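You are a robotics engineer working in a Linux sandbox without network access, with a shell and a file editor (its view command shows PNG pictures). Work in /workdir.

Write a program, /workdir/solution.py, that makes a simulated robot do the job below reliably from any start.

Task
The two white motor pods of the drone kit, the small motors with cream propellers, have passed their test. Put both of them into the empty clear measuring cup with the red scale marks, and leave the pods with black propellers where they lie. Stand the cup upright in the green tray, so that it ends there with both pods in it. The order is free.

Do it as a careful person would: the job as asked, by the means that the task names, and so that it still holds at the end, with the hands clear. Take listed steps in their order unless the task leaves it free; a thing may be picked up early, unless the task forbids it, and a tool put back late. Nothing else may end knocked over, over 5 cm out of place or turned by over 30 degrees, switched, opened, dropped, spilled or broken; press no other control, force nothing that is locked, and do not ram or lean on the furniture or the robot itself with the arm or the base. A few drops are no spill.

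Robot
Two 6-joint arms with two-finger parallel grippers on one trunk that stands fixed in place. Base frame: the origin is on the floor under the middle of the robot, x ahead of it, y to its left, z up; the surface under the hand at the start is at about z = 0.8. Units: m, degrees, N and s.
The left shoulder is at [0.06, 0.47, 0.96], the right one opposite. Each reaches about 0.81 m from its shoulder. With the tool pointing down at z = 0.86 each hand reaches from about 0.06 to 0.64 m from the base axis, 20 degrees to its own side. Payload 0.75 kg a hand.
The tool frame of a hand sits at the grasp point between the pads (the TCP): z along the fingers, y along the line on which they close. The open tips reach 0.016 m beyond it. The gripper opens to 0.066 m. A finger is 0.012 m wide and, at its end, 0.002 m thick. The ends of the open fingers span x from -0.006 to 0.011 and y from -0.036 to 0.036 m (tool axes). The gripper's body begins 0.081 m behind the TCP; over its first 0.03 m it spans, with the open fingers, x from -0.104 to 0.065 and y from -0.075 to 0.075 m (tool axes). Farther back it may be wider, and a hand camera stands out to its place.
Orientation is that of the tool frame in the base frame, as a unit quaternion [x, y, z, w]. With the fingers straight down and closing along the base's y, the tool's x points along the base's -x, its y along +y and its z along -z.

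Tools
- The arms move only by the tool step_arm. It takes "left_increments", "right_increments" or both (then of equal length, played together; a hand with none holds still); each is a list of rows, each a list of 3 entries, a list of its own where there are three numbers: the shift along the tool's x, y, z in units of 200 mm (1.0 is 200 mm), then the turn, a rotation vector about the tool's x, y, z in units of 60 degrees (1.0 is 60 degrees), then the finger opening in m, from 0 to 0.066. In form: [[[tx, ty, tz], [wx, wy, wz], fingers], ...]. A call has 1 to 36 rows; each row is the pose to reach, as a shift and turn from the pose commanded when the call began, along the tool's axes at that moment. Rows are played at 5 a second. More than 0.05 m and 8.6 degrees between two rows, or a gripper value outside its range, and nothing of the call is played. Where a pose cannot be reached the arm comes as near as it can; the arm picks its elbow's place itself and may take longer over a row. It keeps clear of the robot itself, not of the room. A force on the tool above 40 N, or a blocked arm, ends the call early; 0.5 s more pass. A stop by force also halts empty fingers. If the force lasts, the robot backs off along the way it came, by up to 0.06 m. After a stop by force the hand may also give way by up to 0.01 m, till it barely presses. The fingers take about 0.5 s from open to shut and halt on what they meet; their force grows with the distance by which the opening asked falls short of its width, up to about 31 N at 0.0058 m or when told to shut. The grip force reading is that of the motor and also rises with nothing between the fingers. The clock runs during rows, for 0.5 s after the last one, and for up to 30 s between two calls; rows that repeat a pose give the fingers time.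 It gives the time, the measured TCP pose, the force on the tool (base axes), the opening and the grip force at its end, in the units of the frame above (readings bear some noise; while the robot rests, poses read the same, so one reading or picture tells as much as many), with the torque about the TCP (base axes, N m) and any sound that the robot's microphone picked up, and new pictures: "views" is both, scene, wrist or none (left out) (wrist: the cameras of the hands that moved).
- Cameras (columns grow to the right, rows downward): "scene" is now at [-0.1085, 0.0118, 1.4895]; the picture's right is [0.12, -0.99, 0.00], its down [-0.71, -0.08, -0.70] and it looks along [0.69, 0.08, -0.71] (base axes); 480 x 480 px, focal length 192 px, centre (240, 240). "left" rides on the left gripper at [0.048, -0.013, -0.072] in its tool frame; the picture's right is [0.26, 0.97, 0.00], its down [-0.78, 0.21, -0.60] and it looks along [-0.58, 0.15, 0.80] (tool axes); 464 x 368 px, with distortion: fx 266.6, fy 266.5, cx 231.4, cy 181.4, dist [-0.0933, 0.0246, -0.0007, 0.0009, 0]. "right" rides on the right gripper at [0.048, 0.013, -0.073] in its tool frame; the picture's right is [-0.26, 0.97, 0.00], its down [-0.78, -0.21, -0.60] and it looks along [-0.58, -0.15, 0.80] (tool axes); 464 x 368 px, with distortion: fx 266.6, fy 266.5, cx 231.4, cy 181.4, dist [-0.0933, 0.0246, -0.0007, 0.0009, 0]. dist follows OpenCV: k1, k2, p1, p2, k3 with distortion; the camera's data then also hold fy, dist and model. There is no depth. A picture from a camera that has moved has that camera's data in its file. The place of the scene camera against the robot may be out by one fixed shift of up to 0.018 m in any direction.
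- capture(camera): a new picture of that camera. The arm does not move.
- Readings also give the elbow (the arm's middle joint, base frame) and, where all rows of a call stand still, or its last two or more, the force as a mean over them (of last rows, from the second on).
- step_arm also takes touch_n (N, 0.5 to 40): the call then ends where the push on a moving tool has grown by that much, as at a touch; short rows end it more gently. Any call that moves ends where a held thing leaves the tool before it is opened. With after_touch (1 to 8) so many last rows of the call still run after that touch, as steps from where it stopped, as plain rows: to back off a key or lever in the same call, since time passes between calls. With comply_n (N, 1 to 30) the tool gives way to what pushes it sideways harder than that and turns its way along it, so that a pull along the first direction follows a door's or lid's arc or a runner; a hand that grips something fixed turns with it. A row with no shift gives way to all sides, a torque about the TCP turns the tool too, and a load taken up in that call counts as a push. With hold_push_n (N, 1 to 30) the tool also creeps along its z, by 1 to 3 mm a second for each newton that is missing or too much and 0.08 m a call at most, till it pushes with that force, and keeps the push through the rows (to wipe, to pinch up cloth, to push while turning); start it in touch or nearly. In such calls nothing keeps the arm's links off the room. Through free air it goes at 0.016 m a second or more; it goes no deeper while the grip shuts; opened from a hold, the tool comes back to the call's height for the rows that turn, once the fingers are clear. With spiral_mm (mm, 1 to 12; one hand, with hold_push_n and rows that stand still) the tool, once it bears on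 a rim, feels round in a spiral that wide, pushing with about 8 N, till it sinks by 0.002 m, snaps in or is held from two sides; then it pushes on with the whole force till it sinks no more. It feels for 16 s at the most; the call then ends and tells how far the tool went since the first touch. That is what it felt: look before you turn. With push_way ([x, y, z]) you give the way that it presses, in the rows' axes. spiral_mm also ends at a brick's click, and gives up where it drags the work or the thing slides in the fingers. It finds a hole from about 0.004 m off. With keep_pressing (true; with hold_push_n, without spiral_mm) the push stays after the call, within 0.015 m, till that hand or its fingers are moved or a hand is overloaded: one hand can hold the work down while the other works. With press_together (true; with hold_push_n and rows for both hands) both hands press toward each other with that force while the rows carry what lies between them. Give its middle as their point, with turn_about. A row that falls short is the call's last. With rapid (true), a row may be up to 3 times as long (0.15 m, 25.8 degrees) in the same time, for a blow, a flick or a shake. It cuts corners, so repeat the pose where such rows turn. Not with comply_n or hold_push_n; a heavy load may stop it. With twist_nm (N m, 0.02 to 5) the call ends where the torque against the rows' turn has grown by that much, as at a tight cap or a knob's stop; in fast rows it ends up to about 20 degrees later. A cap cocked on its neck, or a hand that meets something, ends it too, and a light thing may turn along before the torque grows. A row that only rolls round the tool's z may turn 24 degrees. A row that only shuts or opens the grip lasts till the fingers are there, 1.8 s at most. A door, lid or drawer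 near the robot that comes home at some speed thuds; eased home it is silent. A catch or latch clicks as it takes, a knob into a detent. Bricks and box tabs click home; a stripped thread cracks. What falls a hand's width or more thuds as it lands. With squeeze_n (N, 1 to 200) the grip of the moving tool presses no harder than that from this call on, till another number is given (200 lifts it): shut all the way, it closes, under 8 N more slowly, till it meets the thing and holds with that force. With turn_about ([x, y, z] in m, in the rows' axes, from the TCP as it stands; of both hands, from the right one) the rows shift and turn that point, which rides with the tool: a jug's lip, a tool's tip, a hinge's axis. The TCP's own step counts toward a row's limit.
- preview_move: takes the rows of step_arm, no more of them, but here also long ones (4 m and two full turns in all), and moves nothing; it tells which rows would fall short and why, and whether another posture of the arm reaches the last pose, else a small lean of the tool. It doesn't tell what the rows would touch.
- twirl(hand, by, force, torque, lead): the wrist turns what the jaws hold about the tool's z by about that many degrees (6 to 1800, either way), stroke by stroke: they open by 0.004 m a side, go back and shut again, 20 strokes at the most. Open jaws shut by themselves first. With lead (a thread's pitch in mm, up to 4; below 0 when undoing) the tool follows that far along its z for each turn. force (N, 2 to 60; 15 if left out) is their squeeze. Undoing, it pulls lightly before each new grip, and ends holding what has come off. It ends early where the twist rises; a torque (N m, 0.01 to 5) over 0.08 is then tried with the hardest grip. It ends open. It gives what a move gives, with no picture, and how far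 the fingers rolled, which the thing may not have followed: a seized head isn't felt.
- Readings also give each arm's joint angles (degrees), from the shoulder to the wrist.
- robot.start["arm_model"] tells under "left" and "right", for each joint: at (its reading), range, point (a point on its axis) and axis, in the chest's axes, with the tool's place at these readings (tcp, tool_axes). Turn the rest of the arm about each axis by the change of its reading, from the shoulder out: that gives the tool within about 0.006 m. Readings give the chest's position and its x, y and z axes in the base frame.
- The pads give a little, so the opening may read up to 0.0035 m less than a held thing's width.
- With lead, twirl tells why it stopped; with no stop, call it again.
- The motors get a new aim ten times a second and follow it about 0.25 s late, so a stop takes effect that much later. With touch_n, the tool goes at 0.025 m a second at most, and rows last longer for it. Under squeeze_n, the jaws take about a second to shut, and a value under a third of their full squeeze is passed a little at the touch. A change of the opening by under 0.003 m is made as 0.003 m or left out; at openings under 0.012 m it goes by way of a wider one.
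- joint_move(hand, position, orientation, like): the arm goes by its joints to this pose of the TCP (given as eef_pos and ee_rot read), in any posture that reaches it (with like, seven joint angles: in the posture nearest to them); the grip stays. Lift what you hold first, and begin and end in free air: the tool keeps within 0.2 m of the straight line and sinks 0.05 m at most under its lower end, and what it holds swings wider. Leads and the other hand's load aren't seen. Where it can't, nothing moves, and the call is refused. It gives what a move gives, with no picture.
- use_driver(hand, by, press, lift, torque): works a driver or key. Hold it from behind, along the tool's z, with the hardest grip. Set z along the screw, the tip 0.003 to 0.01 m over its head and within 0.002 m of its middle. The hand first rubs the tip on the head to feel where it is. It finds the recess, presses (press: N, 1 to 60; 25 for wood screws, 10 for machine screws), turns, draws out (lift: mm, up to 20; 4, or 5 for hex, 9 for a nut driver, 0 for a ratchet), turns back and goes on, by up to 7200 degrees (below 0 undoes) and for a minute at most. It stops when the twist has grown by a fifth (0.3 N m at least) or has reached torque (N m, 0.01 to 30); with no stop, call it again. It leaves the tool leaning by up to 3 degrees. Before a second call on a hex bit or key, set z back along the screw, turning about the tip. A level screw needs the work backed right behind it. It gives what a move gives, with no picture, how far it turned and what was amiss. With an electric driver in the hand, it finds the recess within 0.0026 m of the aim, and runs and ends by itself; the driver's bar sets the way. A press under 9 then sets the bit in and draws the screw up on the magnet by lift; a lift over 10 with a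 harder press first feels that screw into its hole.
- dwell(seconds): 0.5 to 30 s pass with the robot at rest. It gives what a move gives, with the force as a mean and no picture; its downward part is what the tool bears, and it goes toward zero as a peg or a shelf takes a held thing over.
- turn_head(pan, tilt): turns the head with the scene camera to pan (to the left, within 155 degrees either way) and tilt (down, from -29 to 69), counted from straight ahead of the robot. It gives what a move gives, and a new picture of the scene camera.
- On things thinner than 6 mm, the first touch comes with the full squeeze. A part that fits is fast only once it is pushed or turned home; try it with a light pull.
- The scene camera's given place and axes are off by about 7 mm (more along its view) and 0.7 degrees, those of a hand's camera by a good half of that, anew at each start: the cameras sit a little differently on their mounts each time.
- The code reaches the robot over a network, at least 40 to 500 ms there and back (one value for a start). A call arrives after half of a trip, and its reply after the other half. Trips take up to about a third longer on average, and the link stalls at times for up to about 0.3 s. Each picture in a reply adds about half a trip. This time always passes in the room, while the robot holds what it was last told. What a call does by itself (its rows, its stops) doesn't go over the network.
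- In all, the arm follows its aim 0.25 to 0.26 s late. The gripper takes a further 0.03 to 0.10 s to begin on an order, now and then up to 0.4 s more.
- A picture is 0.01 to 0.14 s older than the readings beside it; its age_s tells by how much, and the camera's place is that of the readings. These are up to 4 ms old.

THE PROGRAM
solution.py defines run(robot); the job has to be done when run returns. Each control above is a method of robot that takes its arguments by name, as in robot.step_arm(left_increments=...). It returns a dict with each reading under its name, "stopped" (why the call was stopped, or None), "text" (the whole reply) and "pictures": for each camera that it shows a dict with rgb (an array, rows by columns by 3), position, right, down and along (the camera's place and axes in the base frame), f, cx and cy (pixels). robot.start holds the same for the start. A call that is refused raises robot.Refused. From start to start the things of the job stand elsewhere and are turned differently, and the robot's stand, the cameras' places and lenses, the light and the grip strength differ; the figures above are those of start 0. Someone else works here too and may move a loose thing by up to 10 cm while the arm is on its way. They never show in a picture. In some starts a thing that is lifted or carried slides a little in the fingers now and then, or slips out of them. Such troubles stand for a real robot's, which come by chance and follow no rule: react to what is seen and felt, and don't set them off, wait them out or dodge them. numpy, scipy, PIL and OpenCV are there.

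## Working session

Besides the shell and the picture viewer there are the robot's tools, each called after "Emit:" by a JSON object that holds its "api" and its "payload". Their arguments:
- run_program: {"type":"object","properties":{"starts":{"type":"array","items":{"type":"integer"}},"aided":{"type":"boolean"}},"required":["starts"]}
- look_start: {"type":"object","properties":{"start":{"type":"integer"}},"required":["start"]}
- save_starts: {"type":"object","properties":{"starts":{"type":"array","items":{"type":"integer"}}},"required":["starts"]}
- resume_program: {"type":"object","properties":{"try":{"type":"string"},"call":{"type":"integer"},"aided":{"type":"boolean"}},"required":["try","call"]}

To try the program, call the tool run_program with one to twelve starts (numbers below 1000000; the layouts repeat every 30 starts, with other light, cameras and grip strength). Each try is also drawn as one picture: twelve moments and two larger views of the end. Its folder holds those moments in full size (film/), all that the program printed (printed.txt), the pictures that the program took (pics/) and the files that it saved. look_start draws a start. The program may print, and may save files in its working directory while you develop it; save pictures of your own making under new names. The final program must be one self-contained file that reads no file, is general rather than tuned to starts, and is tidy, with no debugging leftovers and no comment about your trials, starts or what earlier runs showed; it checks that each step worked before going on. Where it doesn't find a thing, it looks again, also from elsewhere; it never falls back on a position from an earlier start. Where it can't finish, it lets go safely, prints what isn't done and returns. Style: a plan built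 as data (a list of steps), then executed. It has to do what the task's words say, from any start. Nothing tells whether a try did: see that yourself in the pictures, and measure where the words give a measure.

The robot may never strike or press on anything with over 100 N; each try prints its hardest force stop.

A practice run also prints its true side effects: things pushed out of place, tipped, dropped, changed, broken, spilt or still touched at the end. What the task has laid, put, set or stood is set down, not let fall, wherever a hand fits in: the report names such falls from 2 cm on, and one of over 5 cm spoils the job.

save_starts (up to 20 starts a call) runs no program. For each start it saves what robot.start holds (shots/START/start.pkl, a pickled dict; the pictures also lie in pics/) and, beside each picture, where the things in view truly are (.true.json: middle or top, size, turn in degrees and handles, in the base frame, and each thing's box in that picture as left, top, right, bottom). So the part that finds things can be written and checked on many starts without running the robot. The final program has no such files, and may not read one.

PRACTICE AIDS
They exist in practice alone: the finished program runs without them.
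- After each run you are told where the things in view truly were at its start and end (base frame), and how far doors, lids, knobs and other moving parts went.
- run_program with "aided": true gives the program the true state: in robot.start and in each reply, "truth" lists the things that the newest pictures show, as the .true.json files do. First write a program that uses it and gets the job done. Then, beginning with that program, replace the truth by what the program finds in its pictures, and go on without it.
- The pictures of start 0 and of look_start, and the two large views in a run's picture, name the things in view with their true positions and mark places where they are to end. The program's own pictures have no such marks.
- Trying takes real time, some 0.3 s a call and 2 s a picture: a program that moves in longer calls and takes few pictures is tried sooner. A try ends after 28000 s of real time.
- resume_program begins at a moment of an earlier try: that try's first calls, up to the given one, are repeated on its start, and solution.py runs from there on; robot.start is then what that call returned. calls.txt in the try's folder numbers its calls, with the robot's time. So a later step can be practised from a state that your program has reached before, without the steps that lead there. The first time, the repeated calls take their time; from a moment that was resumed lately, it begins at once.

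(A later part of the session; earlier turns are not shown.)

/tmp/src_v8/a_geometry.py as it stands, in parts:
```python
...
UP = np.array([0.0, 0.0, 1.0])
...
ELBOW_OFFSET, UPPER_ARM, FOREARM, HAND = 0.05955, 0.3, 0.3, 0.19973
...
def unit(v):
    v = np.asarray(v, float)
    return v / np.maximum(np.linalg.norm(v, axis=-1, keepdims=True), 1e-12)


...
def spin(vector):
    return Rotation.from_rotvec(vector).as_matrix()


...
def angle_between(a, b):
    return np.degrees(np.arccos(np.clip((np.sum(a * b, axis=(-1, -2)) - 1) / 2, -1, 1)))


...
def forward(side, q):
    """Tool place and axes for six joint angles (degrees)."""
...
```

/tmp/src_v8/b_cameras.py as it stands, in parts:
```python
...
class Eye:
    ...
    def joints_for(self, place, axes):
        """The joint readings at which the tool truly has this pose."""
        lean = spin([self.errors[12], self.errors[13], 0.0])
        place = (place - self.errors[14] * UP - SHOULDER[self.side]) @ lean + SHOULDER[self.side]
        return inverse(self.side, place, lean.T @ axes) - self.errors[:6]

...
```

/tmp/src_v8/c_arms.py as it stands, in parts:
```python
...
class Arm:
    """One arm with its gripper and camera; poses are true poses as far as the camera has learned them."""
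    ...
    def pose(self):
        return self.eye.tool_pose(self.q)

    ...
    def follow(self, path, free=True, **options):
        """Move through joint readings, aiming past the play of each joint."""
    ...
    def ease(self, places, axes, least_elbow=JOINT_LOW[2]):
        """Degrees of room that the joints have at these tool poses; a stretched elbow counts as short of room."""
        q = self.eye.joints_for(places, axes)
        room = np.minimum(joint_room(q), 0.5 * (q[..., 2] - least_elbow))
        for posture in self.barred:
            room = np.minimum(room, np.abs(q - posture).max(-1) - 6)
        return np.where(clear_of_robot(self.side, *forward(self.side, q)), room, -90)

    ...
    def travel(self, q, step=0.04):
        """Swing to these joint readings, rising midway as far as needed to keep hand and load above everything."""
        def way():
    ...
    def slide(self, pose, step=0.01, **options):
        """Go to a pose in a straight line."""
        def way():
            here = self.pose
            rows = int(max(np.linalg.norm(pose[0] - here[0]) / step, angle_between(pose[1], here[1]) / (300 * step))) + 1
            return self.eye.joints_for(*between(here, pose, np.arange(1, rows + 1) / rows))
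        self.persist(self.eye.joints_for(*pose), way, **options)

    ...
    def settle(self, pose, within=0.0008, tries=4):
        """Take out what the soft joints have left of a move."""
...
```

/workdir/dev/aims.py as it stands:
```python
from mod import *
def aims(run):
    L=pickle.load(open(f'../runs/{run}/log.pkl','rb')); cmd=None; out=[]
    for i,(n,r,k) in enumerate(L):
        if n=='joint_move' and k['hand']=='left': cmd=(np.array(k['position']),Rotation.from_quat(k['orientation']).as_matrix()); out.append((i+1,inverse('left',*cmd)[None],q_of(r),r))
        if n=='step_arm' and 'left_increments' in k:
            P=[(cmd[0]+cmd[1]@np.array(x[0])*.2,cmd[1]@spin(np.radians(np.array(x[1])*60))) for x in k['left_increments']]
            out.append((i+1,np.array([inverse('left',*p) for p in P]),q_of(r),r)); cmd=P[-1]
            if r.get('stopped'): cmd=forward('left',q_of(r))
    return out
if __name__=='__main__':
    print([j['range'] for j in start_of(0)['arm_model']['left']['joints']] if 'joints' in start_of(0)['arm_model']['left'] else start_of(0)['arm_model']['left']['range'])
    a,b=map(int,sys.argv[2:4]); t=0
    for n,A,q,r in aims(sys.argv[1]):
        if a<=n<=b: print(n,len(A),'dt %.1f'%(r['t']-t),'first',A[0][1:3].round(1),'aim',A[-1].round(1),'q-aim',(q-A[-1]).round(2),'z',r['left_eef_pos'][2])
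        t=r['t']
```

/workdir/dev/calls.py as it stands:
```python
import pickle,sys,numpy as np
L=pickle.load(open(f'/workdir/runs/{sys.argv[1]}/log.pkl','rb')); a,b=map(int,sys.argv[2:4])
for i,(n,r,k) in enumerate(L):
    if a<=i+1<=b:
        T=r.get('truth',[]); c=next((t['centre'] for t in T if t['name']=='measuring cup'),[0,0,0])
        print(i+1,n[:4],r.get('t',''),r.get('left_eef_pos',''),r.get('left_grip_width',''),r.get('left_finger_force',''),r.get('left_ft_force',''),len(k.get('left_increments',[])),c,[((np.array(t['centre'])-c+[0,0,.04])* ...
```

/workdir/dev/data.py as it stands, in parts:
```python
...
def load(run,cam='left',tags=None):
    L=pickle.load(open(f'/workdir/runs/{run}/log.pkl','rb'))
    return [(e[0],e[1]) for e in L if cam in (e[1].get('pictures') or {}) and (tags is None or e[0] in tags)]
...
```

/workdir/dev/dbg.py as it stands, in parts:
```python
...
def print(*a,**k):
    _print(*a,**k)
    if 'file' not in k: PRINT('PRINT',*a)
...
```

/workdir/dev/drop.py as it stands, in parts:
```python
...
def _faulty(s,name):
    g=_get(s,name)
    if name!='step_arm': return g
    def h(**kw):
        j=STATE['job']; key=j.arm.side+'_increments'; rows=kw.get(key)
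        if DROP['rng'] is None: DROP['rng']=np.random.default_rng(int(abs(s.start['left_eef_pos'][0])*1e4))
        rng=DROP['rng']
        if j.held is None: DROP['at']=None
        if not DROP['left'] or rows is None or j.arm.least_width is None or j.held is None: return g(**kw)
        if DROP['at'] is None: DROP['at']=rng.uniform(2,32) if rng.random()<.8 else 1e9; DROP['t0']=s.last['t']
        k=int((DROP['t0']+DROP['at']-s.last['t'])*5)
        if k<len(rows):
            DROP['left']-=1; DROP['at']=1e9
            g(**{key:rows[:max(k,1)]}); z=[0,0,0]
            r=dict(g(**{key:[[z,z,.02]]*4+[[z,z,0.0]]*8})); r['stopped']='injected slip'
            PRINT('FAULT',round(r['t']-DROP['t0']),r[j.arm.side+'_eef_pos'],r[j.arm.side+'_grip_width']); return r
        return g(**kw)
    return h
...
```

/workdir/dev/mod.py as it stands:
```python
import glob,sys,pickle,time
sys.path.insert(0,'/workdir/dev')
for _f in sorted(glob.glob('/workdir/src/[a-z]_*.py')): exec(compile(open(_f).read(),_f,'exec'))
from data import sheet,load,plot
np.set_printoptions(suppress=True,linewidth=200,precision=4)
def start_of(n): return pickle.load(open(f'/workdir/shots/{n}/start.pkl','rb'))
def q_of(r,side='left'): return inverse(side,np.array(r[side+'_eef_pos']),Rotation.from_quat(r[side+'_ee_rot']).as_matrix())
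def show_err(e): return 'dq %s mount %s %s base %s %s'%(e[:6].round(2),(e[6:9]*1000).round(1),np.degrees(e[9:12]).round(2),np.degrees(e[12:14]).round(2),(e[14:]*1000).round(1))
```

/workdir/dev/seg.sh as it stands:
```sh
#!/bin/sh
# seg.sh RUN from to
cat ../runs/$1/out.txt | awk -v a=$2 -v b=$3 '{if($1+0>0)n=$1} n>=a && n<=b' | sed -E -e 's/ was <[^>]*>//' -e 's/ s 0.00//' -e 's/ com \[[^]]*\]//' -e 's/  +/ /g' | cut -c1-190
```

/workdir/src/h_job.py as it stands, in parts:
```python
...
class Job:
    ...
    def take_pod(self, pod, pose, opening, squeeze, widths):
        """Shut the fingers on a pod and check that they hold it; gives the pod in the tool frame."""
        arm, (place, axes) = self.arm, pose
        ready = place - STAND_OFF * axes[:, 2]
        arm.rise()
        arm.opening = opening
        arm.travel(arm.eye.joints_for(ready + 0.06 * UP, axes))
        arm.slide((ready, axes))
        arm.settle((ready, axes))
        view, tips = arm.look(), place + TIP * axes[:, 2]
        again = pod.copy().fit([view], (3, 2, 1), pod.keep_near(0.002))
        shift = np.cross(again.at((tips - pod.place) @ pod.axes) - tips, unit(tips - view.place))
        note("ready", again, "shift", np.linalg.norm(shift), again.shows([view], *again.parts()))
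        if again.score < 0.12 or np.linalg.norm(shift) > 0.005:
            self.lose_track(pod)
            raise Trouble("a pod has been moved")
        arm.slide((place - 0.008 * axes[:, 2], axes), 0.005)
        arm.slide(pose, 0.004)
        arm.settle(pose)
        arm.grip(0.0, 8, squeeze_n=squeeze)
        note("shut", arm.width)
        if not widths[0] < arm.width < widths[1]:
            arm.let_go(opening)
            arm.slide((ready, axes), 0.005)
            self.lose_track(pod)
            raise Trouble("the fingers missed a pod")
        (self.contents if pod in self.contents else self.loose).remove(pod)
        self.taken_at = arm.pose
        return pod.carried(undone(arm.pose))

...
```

```bash
cd /workdir/dev; python aims.py 038_start108 100 116; python calls.py 038_start108 100 126; ./seg.sh 038_start108 100 126
```

```text
[[-175.0, 175.0], [-104.0, 70.0], [0.0, 0.0], [2.0, 178.0], [-175.0, 175.0], [-105.0, 126.0], [-175.0, 175.0]]
100 16 dt 3.9 first [33.  63.1] aim [ 44.5  43.3  51.1 -20.3  55.  -12.6] q-aim [-0.19  0.42  0.7   0.61  0.52 -0.79] z 0.9423
101 10 dt 2.7 first [43.3 51.9] aim [ 44.1  46.1  58.6 -23.7  46.3  -7.4] q-aim [-0.04  0.54 -0.39  0.57  0.48 -0.44] z 0.8815
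102 4 dt 1.5 first [43.9 58.5] aim [ 44.4  43.7  58.7 -23.8  46.3  -8.4] q-aim [-0.24  2.85  0.01  0.42  0.07 -0.23] z 0.8792
103 4 dt 1.6 first [43.7 58. ] aim [ 44.4  43.7  57.6 -23.   46.8  -7.6] q-aim [-0.13  2.87  0.86  0.03 -0.1  -0.14] z 0.8805
104 4 dt 1.5 first [43.7 57.7] aim [ 44.2  43.7  57.6 -23.7  46.8  -7.9] q-aim [0.06 2.79 0.54 0.29 0.33 0.2 ] z 0.8838
105 4 dt 1.5 first [43.7 58.2] aim [ 44.2  43.7  58.5 -23.2  46.3  -8.2] q-aim [ 0.12  2.86 -0.1   0.02  0.32  0.1 ] z 0.8819
107 8 dt 2.7 first [46.  57.8] aim [ 43.4  50.   53.7 -22.9  46.2  -9. ] q-aim [ 0.13  0.23  1.41 -0.32 -0.12  0.31] z 0.8627
108 5 dt 1.7 first [49.9 53.9] aim [ 43.2  51.7  51.4 -22.4  46.3  -9.5] q-aim [ 0.15  0.44  1.02 -0.22 -0.13 -0.02] z 0.8576
109 4 dt 1.5 first [49.2 52.5] aim [ 43.2  49.1  52.7 -22.4  46.6  -9. ] q-aim [ 0.18  3.03  0.11 -0.23  0.03 -0.03] z 0.8546
110 4 dt 1.5 first [49.1 51.8] aim [ 43.2  49.   51.6 -22.4  46.6  -9.3] q-aim [ 0.15  3.06  0.77  0.11  0.26 -0.03] z 0.8579
111 4 dt 1.5 first [49.  52.3] aim [ 43.2  49.   52.6 -23.   46.4  -9.2] q-aim [ 0.13  2.92 -0.01 -0.27  0.25  0.01] z 0.8593
112 4 dt 1.5 first [51.5 52.6] aim [ 43.2  51.6  52.6 -22.4  46.4  -9.2] q-aim [ 0.11  0.67  0.16 -0.45  0.43  0.03] z 0.853
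113 8 dt 2.6 first [51.6 52.6] aim [ 43.2  51.6  52.6 -22.4  46.4  -9.2] q-aim [ 0.04  0.67  0.22 -0.12  0.17  0.02] z 0.8527
114 5 dt 1.9 first [51.6 52.6] aim [ 43.2  51.6  52.6 -22.4  46.4  -9.2] q-aim [-0.24  0.64  0.25 -0.3  -0.08  0.08] z 0.8534
115 10 dt 2.7 first [49.2 52.8] aim [ 44.4  43.5  58.3 -23.1  46.7  -8. ] q-aim [-0.14  3.22 -0.47  0.1   0.42 -0.14] z 0.8822
116 6 dt 1.9 first [43.6 57. ] aim [ 44.4  41.3  52.8 -20.6  52.7 -11.4] q-aim [-0.11  2.91  0.82 -0.14 -0.06  0.06] z 0.9287
100 step 247.6 [0.5618, 0.0581, 0.9423] 0.0171 0.1 [-19.2, 20.0, -2.0] 16 [0.3, -0.021, 0.844] [[354, 140, 16], [278, 73, 12]] 
101 step 250.3 [0.5649, 0.0612, 0.8815] 0.0171 0.1 [4.4, -4.7, 6.2] 10 [0.3, -0.021, 0.844] [[354, 140, 16], [278, 73, 12]] 
102 step 251.8 [0.5633, 0.0609, 0.8792] 0.0171 0.1 [21.7, -20.7, -2.7] 4 [0.3, -0.021, 0.844] [[354, 140, 16], [278, 73, 12]] 
103 step 253.4 [0.5621, 0.0595, 0.8805] 0.0171 0.0 [1.7, -0.5, -7.0] 4 [0.3, -0.021, 0.844] [[354, 140, 16], [278, 73, 12]] 
104 step 254.9 [0.5635, 0.0603, 0.8838] 0.0171 0.0 [-5.2, 5.3, -6.7] 4 [0.3, -0.021, 0.844] [[354, 140, 16], [278, 73, 12]] 
105 step 256.4 [0.563, 0.0591, 0.8819] 0.0171 0.1 [18.9, -20.3, -2.3] 4 [0.3, -0.021, 0.844] [[354, 140, 16], [278, 73, 12]] 
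106 capt      0 [0.3, -0.021, 0.844] [[354, 140, 16], [278, 73, 12]] 
107 step 259.1 [0.5747, 0.0584, 0.8627] 0.0171 0.0 [-19.4, 18.5, 1.5] 8 [0.3, -0.021, 0.844] [[354, 140, 16], [278, 73, 12]] 
108 step 260.8 [0.581, 0.0547, 0.8576] 0.0171 0.2 [-22.3, 20.3, 0.2] 5 [0.3, -0.021, 0.844] [[354, 140, 16], [278, 73, 12]] 
109 step 262.3 [0.5788, 0.0568, 0.8546] 0.0171 0.0 [13.9, -12.0, -4.5] 4 [0.3, -0.021, 0.844] [[354, 140, 16], [278, 73, 12]] 
110 step 263.8 [0.5798, 0.0558, 0.8579] 0.0171 0.0 [-3.3, 2.5, -8.4] 4 [0.3, -0.021, 0.844] [[354, 140, 16], [278, 73, 12]] 
111 step 265.3 [0.5815, 0.0572, 0.8593] 0.0171 0.1 [11.6, -11.2, -4.0] 4 [0.3, -0.021, 0.844] [[354, 140, 16], [278, 73, 12]] 
112 step 266.8 [0.5796, 0.0585, 0.853] 0.0171 0.1 [-14.5, 15.1, 2.2] 4 [0.3, -0.021, 0.844] [[354, 140, 16], [278, 73, 12]] 
113 step 269.4 [0.5797, 0.058, 0.8527] 0.0006 33.6 [1.3, -1.7, 3.0] 8 [0.3, -0.021, 0.844] [[354, 140, 16], [276, 71, 13]] 
114 step 271.3 [0.5824, 0.0602, 0.8534] 0.015 0.1 [-0.9, 0.4, 3.1] 5 [0.3, -0.021, 0.844] [[354, 140, 16], [274, 69, 12]] 
115 step 274.0 [0.5632, 0.0588, 0.8822] 0.0156 0.1 [21.4, -19.9, -3.1] 10 [0.3, -0.021, 0.844] [[354, 140, 16], [261, 61, 40]] 
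116 step 275.9 [0.5633, 0.0567, 0.9287] 0.0156 0.1 [6.7, -5.6, -6.4] 6 [0.3, -0.021, 0.844] [[354, 140, 16], [262, 58, 87]] 
117 join 277.0 [0.5636, 0.0559, 0.9297] 0.0156 0.0 [13.4, -14.6, 2.5] 0 [0.3, -0.021, 0.844] [[354, 140, 16], [262, 57, 87]] 
118 step 280.9 [0.5727, 0.1713, 0.9268] 0.066 0.0 [4.0, -2.5, 4.7] 16 [0.3, -0.021, 0.844] [[354, 140, 16], [232, 194, 75]] 
119 capt      0 [0.3, -0.021, 0.844] [[354, 140, 16], [235, 194, 74]] 
120 step 285.6 [0.4896, 0.1267, 0.9274] 0.066 0.1 [19.7, -14.3, 0.5] 16 [0.3, -0.021, 0.844] [[354, 140, 16], [167, 112, 85]] 
121 capt      0 [0.3, -0.021, 0.844] [[354, 140, 16], [168, 113, 84]] 
122 step 290.4 [0.4578, 0.0367, 0.9212] 0.066 0.1 [-13.7, 18.5, -1.7] 16 [0.3, -0.021, 0.844] [[354, 140, 16], [177, 20, 88]] 
123 capt      0 [0.3, -0.021, 0.844] [[354, 140, 16], [180, 19, 89]] 
124 step 296.2 [0.54, 0.0294, 0.9302] 0.066 0.1 [-22.6, 21.3, -4.8] 21 [0.3, -0.021, 0.844] [[354, 140, 16], [199, 33, 13]] 
125 capt      0 [0.3, -0.021, 0.844] [[354, 140, 16], [199, 33, 13]] 
126 step 300.6 [0.5953, 0.1062, 0.9271] 0.066 0.0 [-2.2, 0.6, 4.0] 15 [0.3, -0.021, 0.844] [[354, 140, 16], [199, 33, 13]] 
106 t256 ready <W hub [0.5868 0.0754 0.8207] z [0.72 0.5 0.48] b -32 s 0.20> shift 0.00107 0.2746
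 hub err(tool) [-1.1 -0.8 1. ] axis err [4.3 0. 1.5] q [ 44. 47. 58. -23. 47. -8.]
113 t269 shut 0.0006
 TRUE cup [0.3, -0.021, 0.844] 0 [[354.0, 140.0, 16.0], [276.0, 71.0, 13.0]]
PRINT Trying to pick up a white pod: the fingers missed a pod.
115 t274 STEP find both white pods
SOUND 124 heard thud
```

```bash
cd /workdir/dev; cat mk.sh; cat mod.py; cat xlib.py; ls ../runs | tail -30; cat ../src/a_geometry.py | sed -n 1,114p
```

```text
#!/bin/sh
cd /workdir/dev; cat ../src/[a-y]_*.py xlib.py "$@" > ../solution.py
import glob,sys,pickle,time
sys.path.insert(0,'/workdir/dev')
for _f in sorted(glob.glob('/workdir/src/[a-z]_*.py')): exec(compile(open(_f).read(),_f,'exec'))
from data import sheet,load,plot
np.set_printoptions(suppress=True,linewidth=200,precision=4)
def start_of(n): return pickle.load(open(f'/workdir/shots/{n}/start.pkl','rb'))
def q_of(r,side='left'): return inverse(side,np.array(r[side+'_eef_pos']),Rotation.from_quat(r[side+'_ee_rot']).as_matrix())
def show_err(e): return 'dq %s mount %s %s base %s %s'%(e[:6].round(2),(e[6:9]*1000).round(1),np.degrees(e[9:12]).round(2),np.degrees(e[12:14]).round(2),(e[14:]*1000).round(1))

import pickle
LOG=[]
def PRINT(*a):
    with open('out.txt','a') as f: print(*a,file=f)
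np.set_printoptions(suppress=True,linewidth=200,precision=4)
class Spy:
    def __init__(s,robot): s.r=robot; s.start=robot.start; s.Refused=robot.Refused; s.last=robot.start; s.n=0; s.where={}; s.truth=robot.start.get('truth',[])
    def __getattr__(s,name):
        f=getattr(s.r,name)
        def g(**kw):
            r=f(**kw); s.n+=1; LOG.append((name,dict(r),kw))
            if 'left_eef_pos' in r: s.last=r
            if r.get('stopped'): PRINT('STOPPED',s.n,r['stopped'][:90],r.get('left_grip_width'),np.round(r.get('left_joint angles',[])))
            for k in r:
                if 'sound' in k or 'heard' in k or 'micro' in k: PRINT('SOUND',s.n,k,r[k])
            if 'out of reach' in r.get('text','') or 'short' in r.get('text',''): PRINT('SHORT',s.n,[l for l in r['text'].split('\n') if 'short' in l or 'reach' in l])
            if r.get('truth'):
                s.truth=r['truth']
                for t in s.truth:
                    if t['name'] in ('measuring cup','pass tray'):
                        o=s.where.get(t['name']); s.where[t['name']]=t['centre']
                        if o and np.abs(np.subtract(o,t['centre'])).max()>.0025: PRINT('   ## moved',s.n,t['name'],o,t['centre'],t.get('tilt'))
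            return r
        return g
def save(): pickle.dump(LOG,open('log.pkl','wb'))
def tell(spy,names=('white','measuring cup','propeller')):
    for t in spy.truth:
        if any(n in t['name'] for n in names): PRINT('   ',{k:v for k,v in t.items() if k in('name','centre','size','yaw','tilt','axis','now','foot_top_z')})
def rep(tag,arm,pose=None):
    h=arm.pose; r=arm.robot.last
    PRINT(arm.robot.n,tag,h[0],'' if pose is None else ('err',((h[0]-pose[0])*1000).round(1),round(float(angle_between(h[1],pose[1])),1)),'w',arm.width,arm.squeeze,'F',r[arm.side+'_ft_force'],'q',arm.q.round(0))
031_start73
031_start74
031_start75
031_start76
031_start88
032_start63
032_start64
032_start69
032_start71
032_start75
032_start85
032_start88
033_start60
033_start61
033_start62
033_start65
033_start66
033_start67
033_start68
034_start62
035_start62
036_start67
037_start67
038_start107
038_start108
038_start109
038_start110
038_start111
038_start112
038_start113
import copy
from functools import lru_cache

import cv2
import numpy as np
from scipy import ndimage
from scipy.sparse import coo_matrix
from scipy.spatial import cKDTree
from scipy.spatial.transform import Rotation

TABLE = 0.8
UP = np.array([0.0, 0.0, 1.0])
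SHOULDER = {"left": np.array([0.06, 0.47, 0.96]), "right": np.array([0.06, -0.47, 0.96])}
MIRROR = {"left": -1.0, "right": 1.0}
ELBOW_OFFSET, UPPER_ARM, FOREARM, HAND = 0.05955, 0.3, 0.3, 0.19973
WIDE_OPEN = 0.066


class Trouble(Exception):
    """A step of the job could not be done."""


class Slipped(Trouble):
    """What the fingers held may no longer be between them."""


# ---------------------------------------------------------------- geometry

def unit(v):
    v = np.asarray(v, float)
    return v / np.maximum(np.linalg.norm(v, axis=-1, keepdims=True), 1e-12)


def turn(axis, degrees):
    """Rotation matrices about base axis 0, 1 or 2; degrees may be an array."""
    a = np.radians(np.asarray(degrees, float))
    i, j = (axis + 1) % 3, (axis + 2) % 3
    m = np.zeros(a.shape + (3, 3))
    m[..., axis, axis] = 1.0
    m[..., i, i] = m[..., j, j] = np.cos(a)
    m[..., j, i] = np.sin(a)
    m[..., i, j] = -np.sin(a)
    return m


def spin(vector):
    return Rotation.from_rotvec(vector).as_matrix()


def spin_of(matrix):
    return Rotation.from_matrix(matrix).as_rotvec()


def angle_between(a, b):
    return np.degrees(np.arccos(np.clip((np.sum(a * b, axis=(-1, -2)) - 1) / 2, -1, 1)))


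def flipped(m):
    return np.swapaxes(m, -1, -2)


def undone(pose):
    """The pose of the outer frame as seen from the frame with this pose."""
    return -pose[0] @ pose[1], pose[1].T


def every(*choices):
    """All combinations of the choices, as one flat array for each."""
    return [g.ravel() for g in np.meshgrid(*choices, indexing="ij")]


def tool_axes(azimuth, tilt, roll=0.0):
    """Fingers down, leaning by tilt toward azimuth, then rolled about their own axis."""
    return turn(2, azimuth) @ turn(1, 180.0 - np.asarray(tilt, float)) @ turn(2, roll)


def bearing(side, point):
    d = np.asarray(point)[:2] - SHOULDER[side][:2]
    return np.degrees(np.arctan2(d[1], d[0]))


def forward(side, q):
    """Tool place and axes for six joint angles (degrees)."""
    q, s = np.asarray(q, float), MIRROR[side]
    axes = turn(2, s * q[..., 0]) @ turn(1, q[..., 1])
    place = SHOULDER[side] + axes @ np.array([ELBOW_OFFSET, 0.0, UPPER_ARM])
    axes = axes @ turn(1, q[..., 2])
    place = place + axes[..., 2] * FOREARM
    axes = axes @ turn(2, s * q[..., 3]) @ turn(1, q[..., 4]) @ turn(2, s * q[..., 5])
    return place + axes[..., 2] * HAND, axes


def inverse(side, place, axes):
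    """Joint angles for a tool pose; out of reach the elbow comes out straight."""
    s = MIRROR[side]
    w = place - axes[..., 2] * HAND - SHOULDER[side]
    upper, lean = np.hypot(ELBOW_OFFSET, UPPER_ARM), np.arctan2(ELBOW_OFFSET, UPPER_ARM)
    waist, out = np.degrees(np.arctan2(w[..., 1], w[..., 0])), np.hypot(w[..., 0], w[..., 1])
    bend = np.arccos(np.clip((out ** 2 + w[..., 2] ** 2 - upper ** 2 - FOREARM ** 2) / (2 * upper * FOREARM), -1, 1))
    shoulder = np.arctan2(out, w[..., 2]) - np.arctan2(FOREARM * np.sin(bend), upper + FOREARM * np.cos(bend)) - lean
    shoulder, elbow = np.degrees(shoulder), np.degrees(bend + lean)
    m = flipped(turn(2, waist) @ turn(1, shoulder + elbow)) @ axes
    wrist = np.degrees([np.arctan2(m[..., 1, 2], m[..., 0, 2]), np.arccos(np.clip(m[..., 2, 2], -1, 1)),
                        np.arctan2(m[..., 2, 1], -m[..., 2, 0])])
    return np.stack([s * waist, shoulder, elbow, s * wrist[0], wrist[1], s * wrist[2]], -1)


JOINT_LOW = np.array([-120.0, -60.0, 12.0, -150.0, 4.0, -173.0])
JOINT_HIGH = np.array([120.0, 70.0, 170.0, 150.0, 124.0, 173.0])


def joint_room(q):
    """Degrees left to the nearest joint limit or singular posture."""
    return np.minimum(q - JOINT_LOW, JOINT_HIGH - q).min(-1)
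```

```bash
cd /workdir/dev; cat > k25.py <<'E'
from mod import *
import re
Q=[]
for d in sorted(glob.glob('../runs/03[0-8]_*')):
    try: L=pickle.load(open(d+'/log.pkl','rb'))
    except Exception: continue
    for n,r,k in L:
        if n=='step_arm' and k.get('squeeze_n')==200 and 'left_increments' in k: Q.append(q_of(r).round(1).tolist())
print(len(Q)); Q=np.array(Q); print(np.percentile(Q,[0,10,50,90,100],axis=0))
open('Q.txt','w').write(repr(Q.tolist()))
E
python k25.py
cat > xsettle.py <<E
QS=np.array($(cat Q.txt))
E
cat >> xsettle.py <<'E'
def fix_A(arm,pose): arm.slide(pose)
def fix_B(arm,pose):
    d=arm.eye.joints_for(*pose)-arm.q
    back=(d<0)!=arm.way.astype(bool)
    d=np.where(np.abs(d)<np.where(back,.13,.05),0,d-np.sign(d)*back*np.minimum(.12,np.abs(d)-.06))
    arm.follow([arm.q+d])
def fix_C(arm,pose):
    p,a=arm.pose; e=(pose[0]-p)@a
    if abs(e[2])<.001 and np.linalg.norm(e)<.003 and angle_between(a,pose[1])<1.5:
        w=p-HAND*a[:,2]; z=unit(pose[0]-w); a2=spin(np.cross(a[:,2],z))@a
        q=arm.eye.joints_for(w+HAND*z,a2); q[:3]=arm.q[:3]; arm.follow([q])
    else: fix_B(arm,pose)
def run(robot):
    arm,o=Arm(robot,'left'),Arm(robot,'right'); o.travel(np.r_[5.0,o.q[1:]])
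    rng=np.random.default_rng(int(abs(robot.start['left_eef_pos'][0])*1e4)); R=[]; arm.opening=.016
    for k in range(27):
        p,a=forward('left',QS[rng.integers(len(QS))]); p=p+.1*UP
        if arm.ease(p,a)<5 or arm.ease(p-.03*a[:,2]+.06*UP,a)<3: continue
        f=(fix_A,fix_B,fix_C)[len(R)%3]
        try:
            ready=p-.03*a[:,2]; arm.travel(arm.eye.joints_for(ready+.06*UP,a)); arm.slide((ready,a)); E=[]
            for goal in ((ready,a),(p,a)):
                if goal[0] is p: arm.slide((p-.008*a[:,2],a),.005); arm.slide((p,a),.004)
                e=[]
                for t in range(5):
                    if t: f(arm,goal)
                    e.append(np.r_[(arm.pose[0]-goal[0])@a*1000,angle_between(arm.pose[1],a),arm.q-arm.eye.joints_for(*goal)])
                E.append(e)
            R.append((f.__name__,arm.q,np.array(E)))
        except Trouble as t: print(t); arm.adrift=True
    pickle.dump(R,open('settle.pkl','wb'))
E
./mk.sh xsettle.py
```

```text
85
[[  26.5    22.8    41.4  -123.7    22.4  -143.6 ]
 [  31.     43.54   47.78  -39.     30.76  -18.74]
 [  40.1    51.     55.1   -28.7    41.7    55.4 ]
 [  57.94   56.76   74.04  -12.4    56.9    75.38]
 [  91.7    60.7   126.2    67.7    95.1   106.2 ]]
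```

Emit:
{"api": "run_program", "payload": {"starts": [90,91,92,93], "aided": true}}

```text
start 90: the program ran to its end; ended at 494 s after 281 calls; force stops 1, the hardest at 40 N; side effects: none; picture: runs/039_start90/film.png
truly, at the start (base frame, m): white clockwise motor pod middle [0.654, 0.169, 0.82], turned 2.0 degrees; measuring cup middle [0.315, 0.273, 0.84], turned -127.0 degrees; white clockwise motor pod middle [0.578, 0.102, 0.816], turned -63.0 degrees; green pass tray top [0.319, -0.116, 0.803], turned 153.0 degrees; pass tray middle [0.319, -0.116, 0.811], turned 153.0 degrees; arm card middle [0.497, 0.234, 0.804], turned 177.0 degrees; micro plug middle [0.478, 0.106, 0.802], turned -93.0 degrees; arm card middle [0.532, -0.025, 0.801], turned -88.0 degrees; zip bag middle [0.508, 0.118, 0.803], its own corners [[0.462, 0.15, 0.804], [0.458, 0.092, 0.805], [0.552, 0.086, 0.802], [0.556, 0.144, 0.805]], 100% lying open; charging lead middle [0.507, 0.12, 0.801]; guide cover middle [0.56, 0.24, 0.803], turned to -0.0 degrees (shut 0.0, open 178.0); build guide middle [0.56, 0.24, 0.802], turned -86.0 degrees; parts list middle [0.565, 0.239, 0.8], its own corners [[0.487, 0.287, 0.8], [0.494, 0.18, 0.8], [0.644, 0.19, 0.8], [0.636, 0.298, 0.8]], 100% lying open; arm card middle [0.591, 0.231, 0.806], turned 180.0 degrees; black anticlockwise motor pod middle [0.589, 0.166, 0.821], turned 87.0 degrees; propeller middle [0.586, 0.123, 0.821], turned to 0.0 degrees (shut 0.0, open 360.0)
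truly, at the end (base frame, m): white clockwise motor pod middle [0.654, 0.169, 0.82], turned 2.0 degrees; measuring cup middle [0.315, 0.273, 0.84], turned -127.0 degrees; white clockwise motor pod middle [0.578, 0.102, 0.816], turned -63.0 degrees; green pass tray top [0.319, -0.116, 0.803], turned 153.0 degrees; drone canopy middle [0.618, 0.061, 0.809], turned -90.0 degrees; propeller middle [0.586, 0.123, 0.821], turned to 0.0 degrees (shut 0.0, open 360.0); arm card middle [0.532, -0.025, 0.801], turned -88.0 degrees; propeller middle [0.649, 0.106, 0.805], turned to 0.0 degrees (shut 0.0, open 360.0); zip bag middle [0.508, 0.118, 0.803], its own corners [[0.462, 0.15, 0.804], [0.458, 0.092, 0.805], [0.552, 0.086, 0.802], [0.556, 0.144, 0.805]], 100% lying open; charging lead middle [0.507, 0.12, 0.801]; black anticlockwise motor pod middle [0.642, 0.124, 0.818], turned 178.0 degrees; micro plug middle [0.478, 0.106, 0.802], turned -93.0 degrees; teaspoon middle [0.67, -0.015, 0.807], turned -28.0 degrees; black anticlockwise motor pod middle [0.589, 0.166, 0.821], turned 87.0 degrees; propeller middle [0.601, 0.184, 0.806], turned to 1.3 degrees (shut 0.0, open 360.0); propeller middle [0.643, 0.186, 0.805], turned to 0.0 degrees (shut 0.0, open 360.0)
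truly, parts that move: guide cover turns from 0 (shut) to 178 (open) degrees: -0 at the start, -0 to -0 on the way, -0 at the end; propeller turns from 0 (shut) to 360 (open) degrees: 0 at the start, 0 to 0 on the way, 0 at the end; throttle dial turns from 0 (shut) to 120 (open) degrees: 0 at the start, 0 to 0 on the way, 0 at the end; propeller turns from 0 (shut) to 360 (open) degrees: 0 at the start, 0 to 0 on the way, 0 at the end; propeller turns from 0 (shut) to 360 (open) degrees: 1.3 at the start, 1.3 to 1.3 on the way, 1.3 at the end; propeller turns from 0 (shut) to 360 (open) degrees: 0 at the start, 0 to 0 on the way, 0 at the end; propeller turns from 0 (shut) to 360 (open) degrees: 0 at the start, 0 to 0 on the way, 0 at the end; thrust stand switch turns from 0 (shut) to 24 (open) degrees: 0 at the start, 0 to 0 on the way, 0 at the end

start 91: the program ran to its end; ended at 606 s after 314 calls; force stops 28, the hardest at 40 N; side effects: none; picture: runs/039_start91/film.png
truly, at the start (base frame, m): white clockwise motor pod middle [0.704, 0.119, 0.82], turned 2.0 degrees; measuring cup middle [0.384, 0.245, 0.84], turned -77.0 degrees; white clockwise motor pod middle [0.628, 0.052, 0.816], turned -63.0 degrees; green pass tray top [0.313, -0.108, 0.803], turned 149.0 degrees; pass tray middle [0.313, -0.108, 0.811], turned 149.0 degrees; micro plug middle [0.528, 0.056, 0.802], turned -93.0 degrees; zip bag middle [0.558, 0.068, 0.803], its own corners [[0.512, 0.1, 0.804], [0.508, 0.042, 0.805], [0.602, 0.036, 0.802], [0.606, 0.094, 0.805]], 100% lying open; charging lead middle [0.557, 0.07, 0.801]; USB plug middle [0.568, 0.074, 0.803], turned -124.0 degrees; arm card middle [0.582, -0.075, 0.801], turned -88.0 degrees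; arm card middle [0.547, 0.184, 0.804], turned 177.0 degrees; propeller middle [0.636, 0.073, 0.821], turned to 0.0 degrees (shut 0.0, open 360.0)
truly, at the end (base frame, m): white clockwise motor pod middle [0.704, 0.119, 0.82], turned 2.0 degrees; measuring cup middle [0.384, 0.245, 0.84], turned -77.0 degrees; white clockwise motor pod middle [0.628, 0.052, 0.816], turned -63.0 degrees; green pass tray top [0.313, -0.108, 0.803], turned 149.0 degrees; arm card middle [0.547, 0.184, 0.804], turned 177.0 degrees; zip bag middle [0.558, 0.068, 0.803], its own corners [[0.512, 0.1, 0.804], [0.508, 0.042, 0.805], [0.602, 0.036, 0.802], [0.606, 0.094, 0.805]], 100% lying open; charging lead middle [0.557, 0.07, 0.801]; USB plug middle [0.568, 0.074, 0.803], turned -124.0 degrees; guide cover middle [0.61, 0.19, 0.803], turned to -0.0 degrees (shut 0.0, open 178.0); build guide middle [0.61, 0.19, 0.802], turned -86.0 degrees; propeller middle [0.636, 0.073, 0.821], turned to 0.0 degrees (shut 0.0, open 360.0); black anticlockwise motor pod middle [0.639, 0.116, 0.821], turned 87.0 degrees; arm card middle [0.641, 0.181, 0.806], turned 180.0 degrees; propeller middle [0.651, 0.134, 0.806], turned to 1.3 degrees (shut 0.0, open 360.0); arm card middle [0.647, 0.192, 0.804], turned -180.0 degrees; charger mode slider middle [0.652, -0.416, 0.838], slid to 0.0 (shut 0.0, open 0.032)
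truly, parts that move: propeller turns from 0 (shut) to 360 (open) degrees: 0 at the start, 0 to 0 on the way, 0 at the end; charger start key slides from 0 (shut) to 2 (open) mm: -0 at the start, -0 to -0 on the way, -0 at the end; throttle dial turns from 0 (shut) to 120 (open) degrees: 0 at the start, 0 to 0 on the way, 0 at the end; thrust stand switch turns from 0 (shut) to 24 (open) degrees: 0 at the start, 0 to 0 on the way, 0 at the end; bottom third parts cabinet drawer slides from 0 (shut) to 125 (open) mm: 0 at the start, 0 to 0 on the way, 0 at the end; bottom second parts cabinet drawer slides from 0 (shut) to 125 (open) mm: 0 at the start, 0 to 0 on the way, 0 at the end; propeller turns from 0 (shut) to 360 (open) degrees: 0 at the start, 0 to 0 on the way, 0 at the end; propeller turns from 0 (shut) to 360 (open) degrees: 1.3 at the start, 1.3 to 1.3 on the way, 1.3 at the end

start 92: the program ran to its end; ended at 560 s after 303 calls; force stops 0; side effects: none; picture: runs/039_start92/film.png
truly, at the start (base frame, m): white clockwise motor pod middle [0.654, 0.069, 0.82], turned 2.0 degrees; measuring cup middle [0.402, 0.049, 0.84], turned 82.0 degrees; white clockwise motor pod middle [0.578, 0.002, 0.816], turned -63.0 degrees; green pass tray top [0.261, -0.111, 0.803], turned 73.0 degrees; pass tray middle [0.261, -0.111, 0.811], turned 73.0 degrees; arm card middle [0.497, 0.134, 0.804], turned 177.0 degrees; micro plug middle [0.478, 0.006, 0.802], turned -93.0 degrees; guide cover middle [0.56, 0.141, 0.803], turned to -0.0 degrees (shut 0.0, open 178.0); hub power key middle [0.523, 0.323, 0.806], slid to -0.0 (shut 0.0, open 0.002); zip bag middle [0.508, 0.018, 0.803], its own corners [[0.462, 0.05, 0.804], [0.458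, -0.008, 0.805], [0.552, -0.014, 0.802], [0.556, 0.044, 0.805]], 100% lying open; build guide middle [0.56, 0.141, 0.802], turned -86.0 degrees; charging lead middle [0.507, 0.02, 0.801]; USB plug middle [0.518, 0.024, 0.803], turned -124.0 degrees; parts list middle [0.565, 0.139, 0.8], its own corners [[0.487, 0.188, 0.8], [0.494, 0.08, 0.8], [0.644, 0.091, 0.8], [0.636, 0.198, 0.8]], 100% lying open; arm card middle [0.591, 0.131, 0.806], turned 180.0 degrees; arm card middle [0.597, 0.142, 0.804], turned -180.0 degrees
truly, at the end (base frame, m): white clockwise motor pod middle [0.654, 0.069, 0.82], turned 2.0 degrees; measuring cup middle [0.402, 0.049, 0.84], turned 82.0 degrees; white clockwise motor pod middle [0.578, 0.002, 0.816], turned -63.0 degrees; green pass tray top [0.261, -0.111, 0.803], turned 73.0 degrees; propeller middle [0.643, 0.086, 0.805], turned to 0.0 degrees (shut 0.0, open 360.0); propeller middle [0.601, 0.084, 0.806], turned to 1.3 degrees (shut 0.0, open 360.0); black anticlockwise motor pod middle [0.589, 0.066, 0.821], turned 87.0 degrees; arm card middle [0.591, 0.131, 0.806], turned 180.0 degrees; arm card middle [0.597, 0.142, 0.804], turned -180.0 degrees; black anticlockwise motor pod middle [0.642, 0.024, 0.818], turned 178.0 degrees; guide cover middle [0.56, 0.141, 0.803], turned to -0.0 degrees (shut 0.0, open 178.0); parts list middle [0.565, 0.139, 0.8], its own corners [[0.487, 0.188, 0.8], [0.494, 0.08, 0.8], [0.644, 0.091, 0.8], [0.636, 0.198, 0.8]], 100% lying open; build guide middle [0.56, 0.141, 0.802], turned -86.0 degrees; mixing pot middle [0.7, 0.2, 0.82], turned -90.0 degrees; drone canopy middle [0.618, -0.039, 0.809], turned -90.0 degrees; arm card middle [0.497, 0.134, 0.804], turned 177.0 degrees
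truly, parts that move: guide cover turns from 0 (shut) to 178 (open) degrees: -0 at the start, -0 to -0 on the way, -0 at the end; hub power key slides from 0 (shut) to 2 (open) mm: -0 at the start, -0 to -0 on the way, -0 at the end; throttle dial turns from 0 (shut) to 120 (open) degrees: 0 at the start, 0 to 0 on the way, 0 at the end; propeller turns from 0 (shut) to 360 (open) degrees: 1.3 at the start, 1.3 to 1.3 on the way, 1.3 at the end; propeller turns from 0 (shut) to 360 (open) degrees: 0 at the start, 0 to 0 on the way, 0 at the end; propeller turns from 0 (shut) to 360 (open) degrees: 0 at the start, 0 to 0 on the way, 0 at the end; propeller turns from 0 (shut) to 360 (open) degrees: 0 at the start, 0 to 1.3 on the way, 1.3 at the end; test key slides from 0 (shut) to 2 (open) mm: -0 at the start, -0 to -0 on the way, -0 at the end

start 93: the program ran to its end; ended at 370 s after 208 calls; force stops 0; side effects: none; picture: runs/039_start93/film.png
truly, at the start (base frame, m): white clockwise motor pod middle [0.654, 0.169, 0.82], turned 2.0 degrees; measuring cup middle [0.241, 0.231, 0.84], turned 80.0 degrees; white clockwise motor pod middle [0.578, 0.102, 0.816], turned -63.0 degrees; green pass tray top [0.403, -0.12, 0.803], turned 46.0 degrees; pass tray middle [0.403, -0.12, 0.811], turned 46.0 degrees; micro plug middle [0.478, 0.106, 0.802], turned -93.0 degrees; arm card middle [0.532, -0.024, 0.801], turned -88.0 degrees; zip bag middle [0.508, 0.118, 0.803], its own corners [[0.462, 0.15, 0.804], [0.458, 0.092, 0.805], [0.552, 0.086, 0.802], [0.556, 0.144, 0.805]], 100% lying open; charging lead middle [0.507, 0.12, 0.801]; USB plug middle [0.518, 0.124, 0.803], turned -124.0 degrees; arm card middle [0.497, 0.234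, 0.804], turned 177.0 degrees; propeller middle [0.586, 0.123, 0.821], turned to 0.0 degrees (shut 0.0, open 360.0); drone canopy middle [0.618, 0.061, 0.809], turned -90.0 degrees; throttle dial middle [0.6, -0.22, 0.852], turned to 0.0 degrees (shut 0.0, open 120.0); guide cover middle [0.56, 0.241, 0.803], turned to -0.0 degrees (shut 0.0, open 178.0); build guide middle [0.56, 0.241, 0.802], turned -86.0 degrees
truly, at the end (base frame, m): white clockwise motor pod middle [0.654, 0.169, 0.82], turned 2.0 degrees; measuring cup middle [0.241, 0.231, 0.84], turned 80.0 degrees; white clockwise motor pod middle [0.578, 0.102, 0.816], turned -63.0 degrees; green pass tray top [0.403, -0.12, 0.803], turned 46.0 degrees; drone canopy middle [0.618, 0.061, 0.809], turned -90.0 degrees; propeller middle [0.586, 0.123, 0.821], turned to 0.0 degrees (shut 0.0, open 360.0); propeller middle [0.649, 0.106, 0.805], turned to 0.0 degrees (shut 0.0, open 360.0); arm card middle [0.532, -0.024, 0.801], turned -88.0 degrees; USB plug middle [0.518, 0.124, 0.803], turned -124.0 degrees; zip bag middle [0.508, 0.118, 0.803], its own corners [[0.462, 0.15, 0.804], [0.458, 0.092, 0.805], [0.552, 0.086, 0.802], [0.556, 0.144, 0.805]], 100% lying open; black anticlockwise motor pod middle [0.642, 0.124, 0.818], turned 178.0 degrees; charging lead middle [0.507, 0.12, 0.801]; micro plug middle [0.478, 0.106, 0.802], turned -93.0 degrees; black anticlockwise motor pod middle [0.589, 0.166, 0.821], turned 87.0 degrees; propeller middle [0.601, 0.184, 0.806], turned to 1.3 degrees (shut 0.0, open 360.0); teaspoon middle [0.67, -0.015, 0.807], turned -28.0 degrees
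truly, parts that move: propeller turns from 0 (shut) to 360 (open) degrees: 0 at the start, 0 to 0 on the way, 0 at the end; throttle dial turns from 0 (shut) to 120 (open) degrees: 0 at the start, 0 to 0 on the way, 0 at the end; guide cover turns from 0 (shut) to 178 (open) degrees: -0 at the start, -0 to -0 on the way, -0 at the end; bench scale tare button slides from 0 (shut) to 2 (open) mm: -0 at the start, -0 to -0 on the way, -0 at the end; bottom third parts cabinet drawer slides from 0 (shut) to 125 (open) mm: 0 at the start, 0 to 0 on the way, 0 at the end; bottom right parts cabinet drawer slides from 0 (shut) to 125 (open) mm: 0 at the start, 0 to 0 on the way, 0 at the end; propeller turns from 0 (shut) to 360 (open) degrees: 0 at the start, 0 to 0 on the way, 0 at the end; propeller turns from 0 (shut) to 360 (open) degrees: 1.3 at the start, 1.3 to 1.3 on the way, 1.3 at the end
```

```bash
cd /workdir/dev; cat > k26.py <<'E'
from mod import *
R=[x for d in sorted(glob.glob('../runs/%s_*'%sys.argv[1])) for x in pickle.load(open(d+'/settle.pkl','rb'))]
for f in sorted({r[0] for r in R}):
    E=np.concatenate([r[2] for r in R if r[0]==f]); n=np.linalg.norm(E[...,:3],axis=-1)
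    print(f,len(E)); print(' median',np.median(n,0).round(2),'p90',np.percentile(n,90,0).round(2),'max',n.max(0).round(2),'ang',np.median(E[...,3],0).round(2),E[...,3].max(0).round(2))
    print(' rms xyz',np.sqrt((E[...,:3]**2).mean(0)).round(2).tolist()); print(' rms q',np.sqrt((E[...,4:]**2).mean(0)).round(2).tolist())
    print(' best so far p90',np.percentile(np.minimum.accumulate(n,1),90,0).round(2))
E
python k26.py 039
```

```text
fix_A 62
 median [1.86 2.21 1.82 1.97 1.95] p90 [5.56 4.61 4.57 5.55 4.57] max [21.73 13.29 10.04 14.88  9.01] ang [0.38 0.38 0.35 0.35 0.38] [2.19 1.19 0.98 1.56 1.52]
 rms xyz [[3.08, 1.57, 2.83], [2.35, 1.33, 1.97], [1.85, 1.2, 1.77], [2.54, 1.28, 1.94], [2.25, 1.33, 1.73]]
 rms q [[0.08, 0.35, 0.55, 0.3, 0.39, 0.35], [0.07, 0.24, 0.55, 0.25, 0.37, 0.3], [0.07, 0.21, 0.4, 0.24, 0.31, 0.26], [0.07, 0.25, 0.5, 0.25, 0.37, 0.25], [0.07, 0.2, 0.4, 0.29, 0.34, 0.26]]
 best so far p90 [5.56 3.66 2.78 2.17 1.84]
fix_B 60
 median [2.26 2.07 2.17 1.82 1.97] p90 [7.22 4.92 4.14 4.4  2.81] max [17.   12.42 13.15 14.72 16.42] ang [0.41 0.38 0.33 0.31 0.38] [1.53 1.44 1.49 1.54 1.87]
 rms xyz [[2.88, 2.13, 3.26], [2.36, 1.35, 2.14], [2.11, 1.37, 2.04], [2.42, 1.32, 2.12], [2.02, 1.48, 2.04]]
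 rms q [[0.1, 0.34, 0.54, 0.28, 0.39, 0.32], [0.09, 0.26, 0.46, 0.26, 0.4, 0.28], [0.09, 0.23, 0.35, 0.23, 0.36, 0.26], [0.09, 0.2, 0.4, 0.22, 0.34, 0.24], [0.09, 0.18, 0.4, 0.25, 0.33, 0.29]]
 best so far p90 [7.22 4.45 3.27 2.19 1.87]
fix_C 54
 median [2.05 1.58 1.65 1.59 1.52] p90 [7.64 6.87 4.96 4.76 3.65] max [19.44 11.37 15.93 17.18 15.74] ang [0.37 0.39 0.43 0.47 0.42] [1.8  1.57 1.74 1.62 1.75]
 rms xyz [[3.55, 1.61, 3.47], [2.62, 1.36, 2.34], [2.84, 1.27, 2.3], [2.68, 1.14, 2.17], [2.65, 1.07, 1.97]]
 rms q [[0.09, 0.3, 0.54, 0.29, 0.4, 0.36], [0.11, 0.27, 0.47, 0.32, 0.42, 0.33], [0.1, 0.27, 0.49, 0.36, 0.42, 0.35], [0.09, 0.25, 0.45, 0.39, 0.42, 0.36], [0.1, 0.25, 0.54, 0.39, 0.42, 0.41]]
 best so far p90 [7.64 4.23 2.84 2.02 1.89]
```

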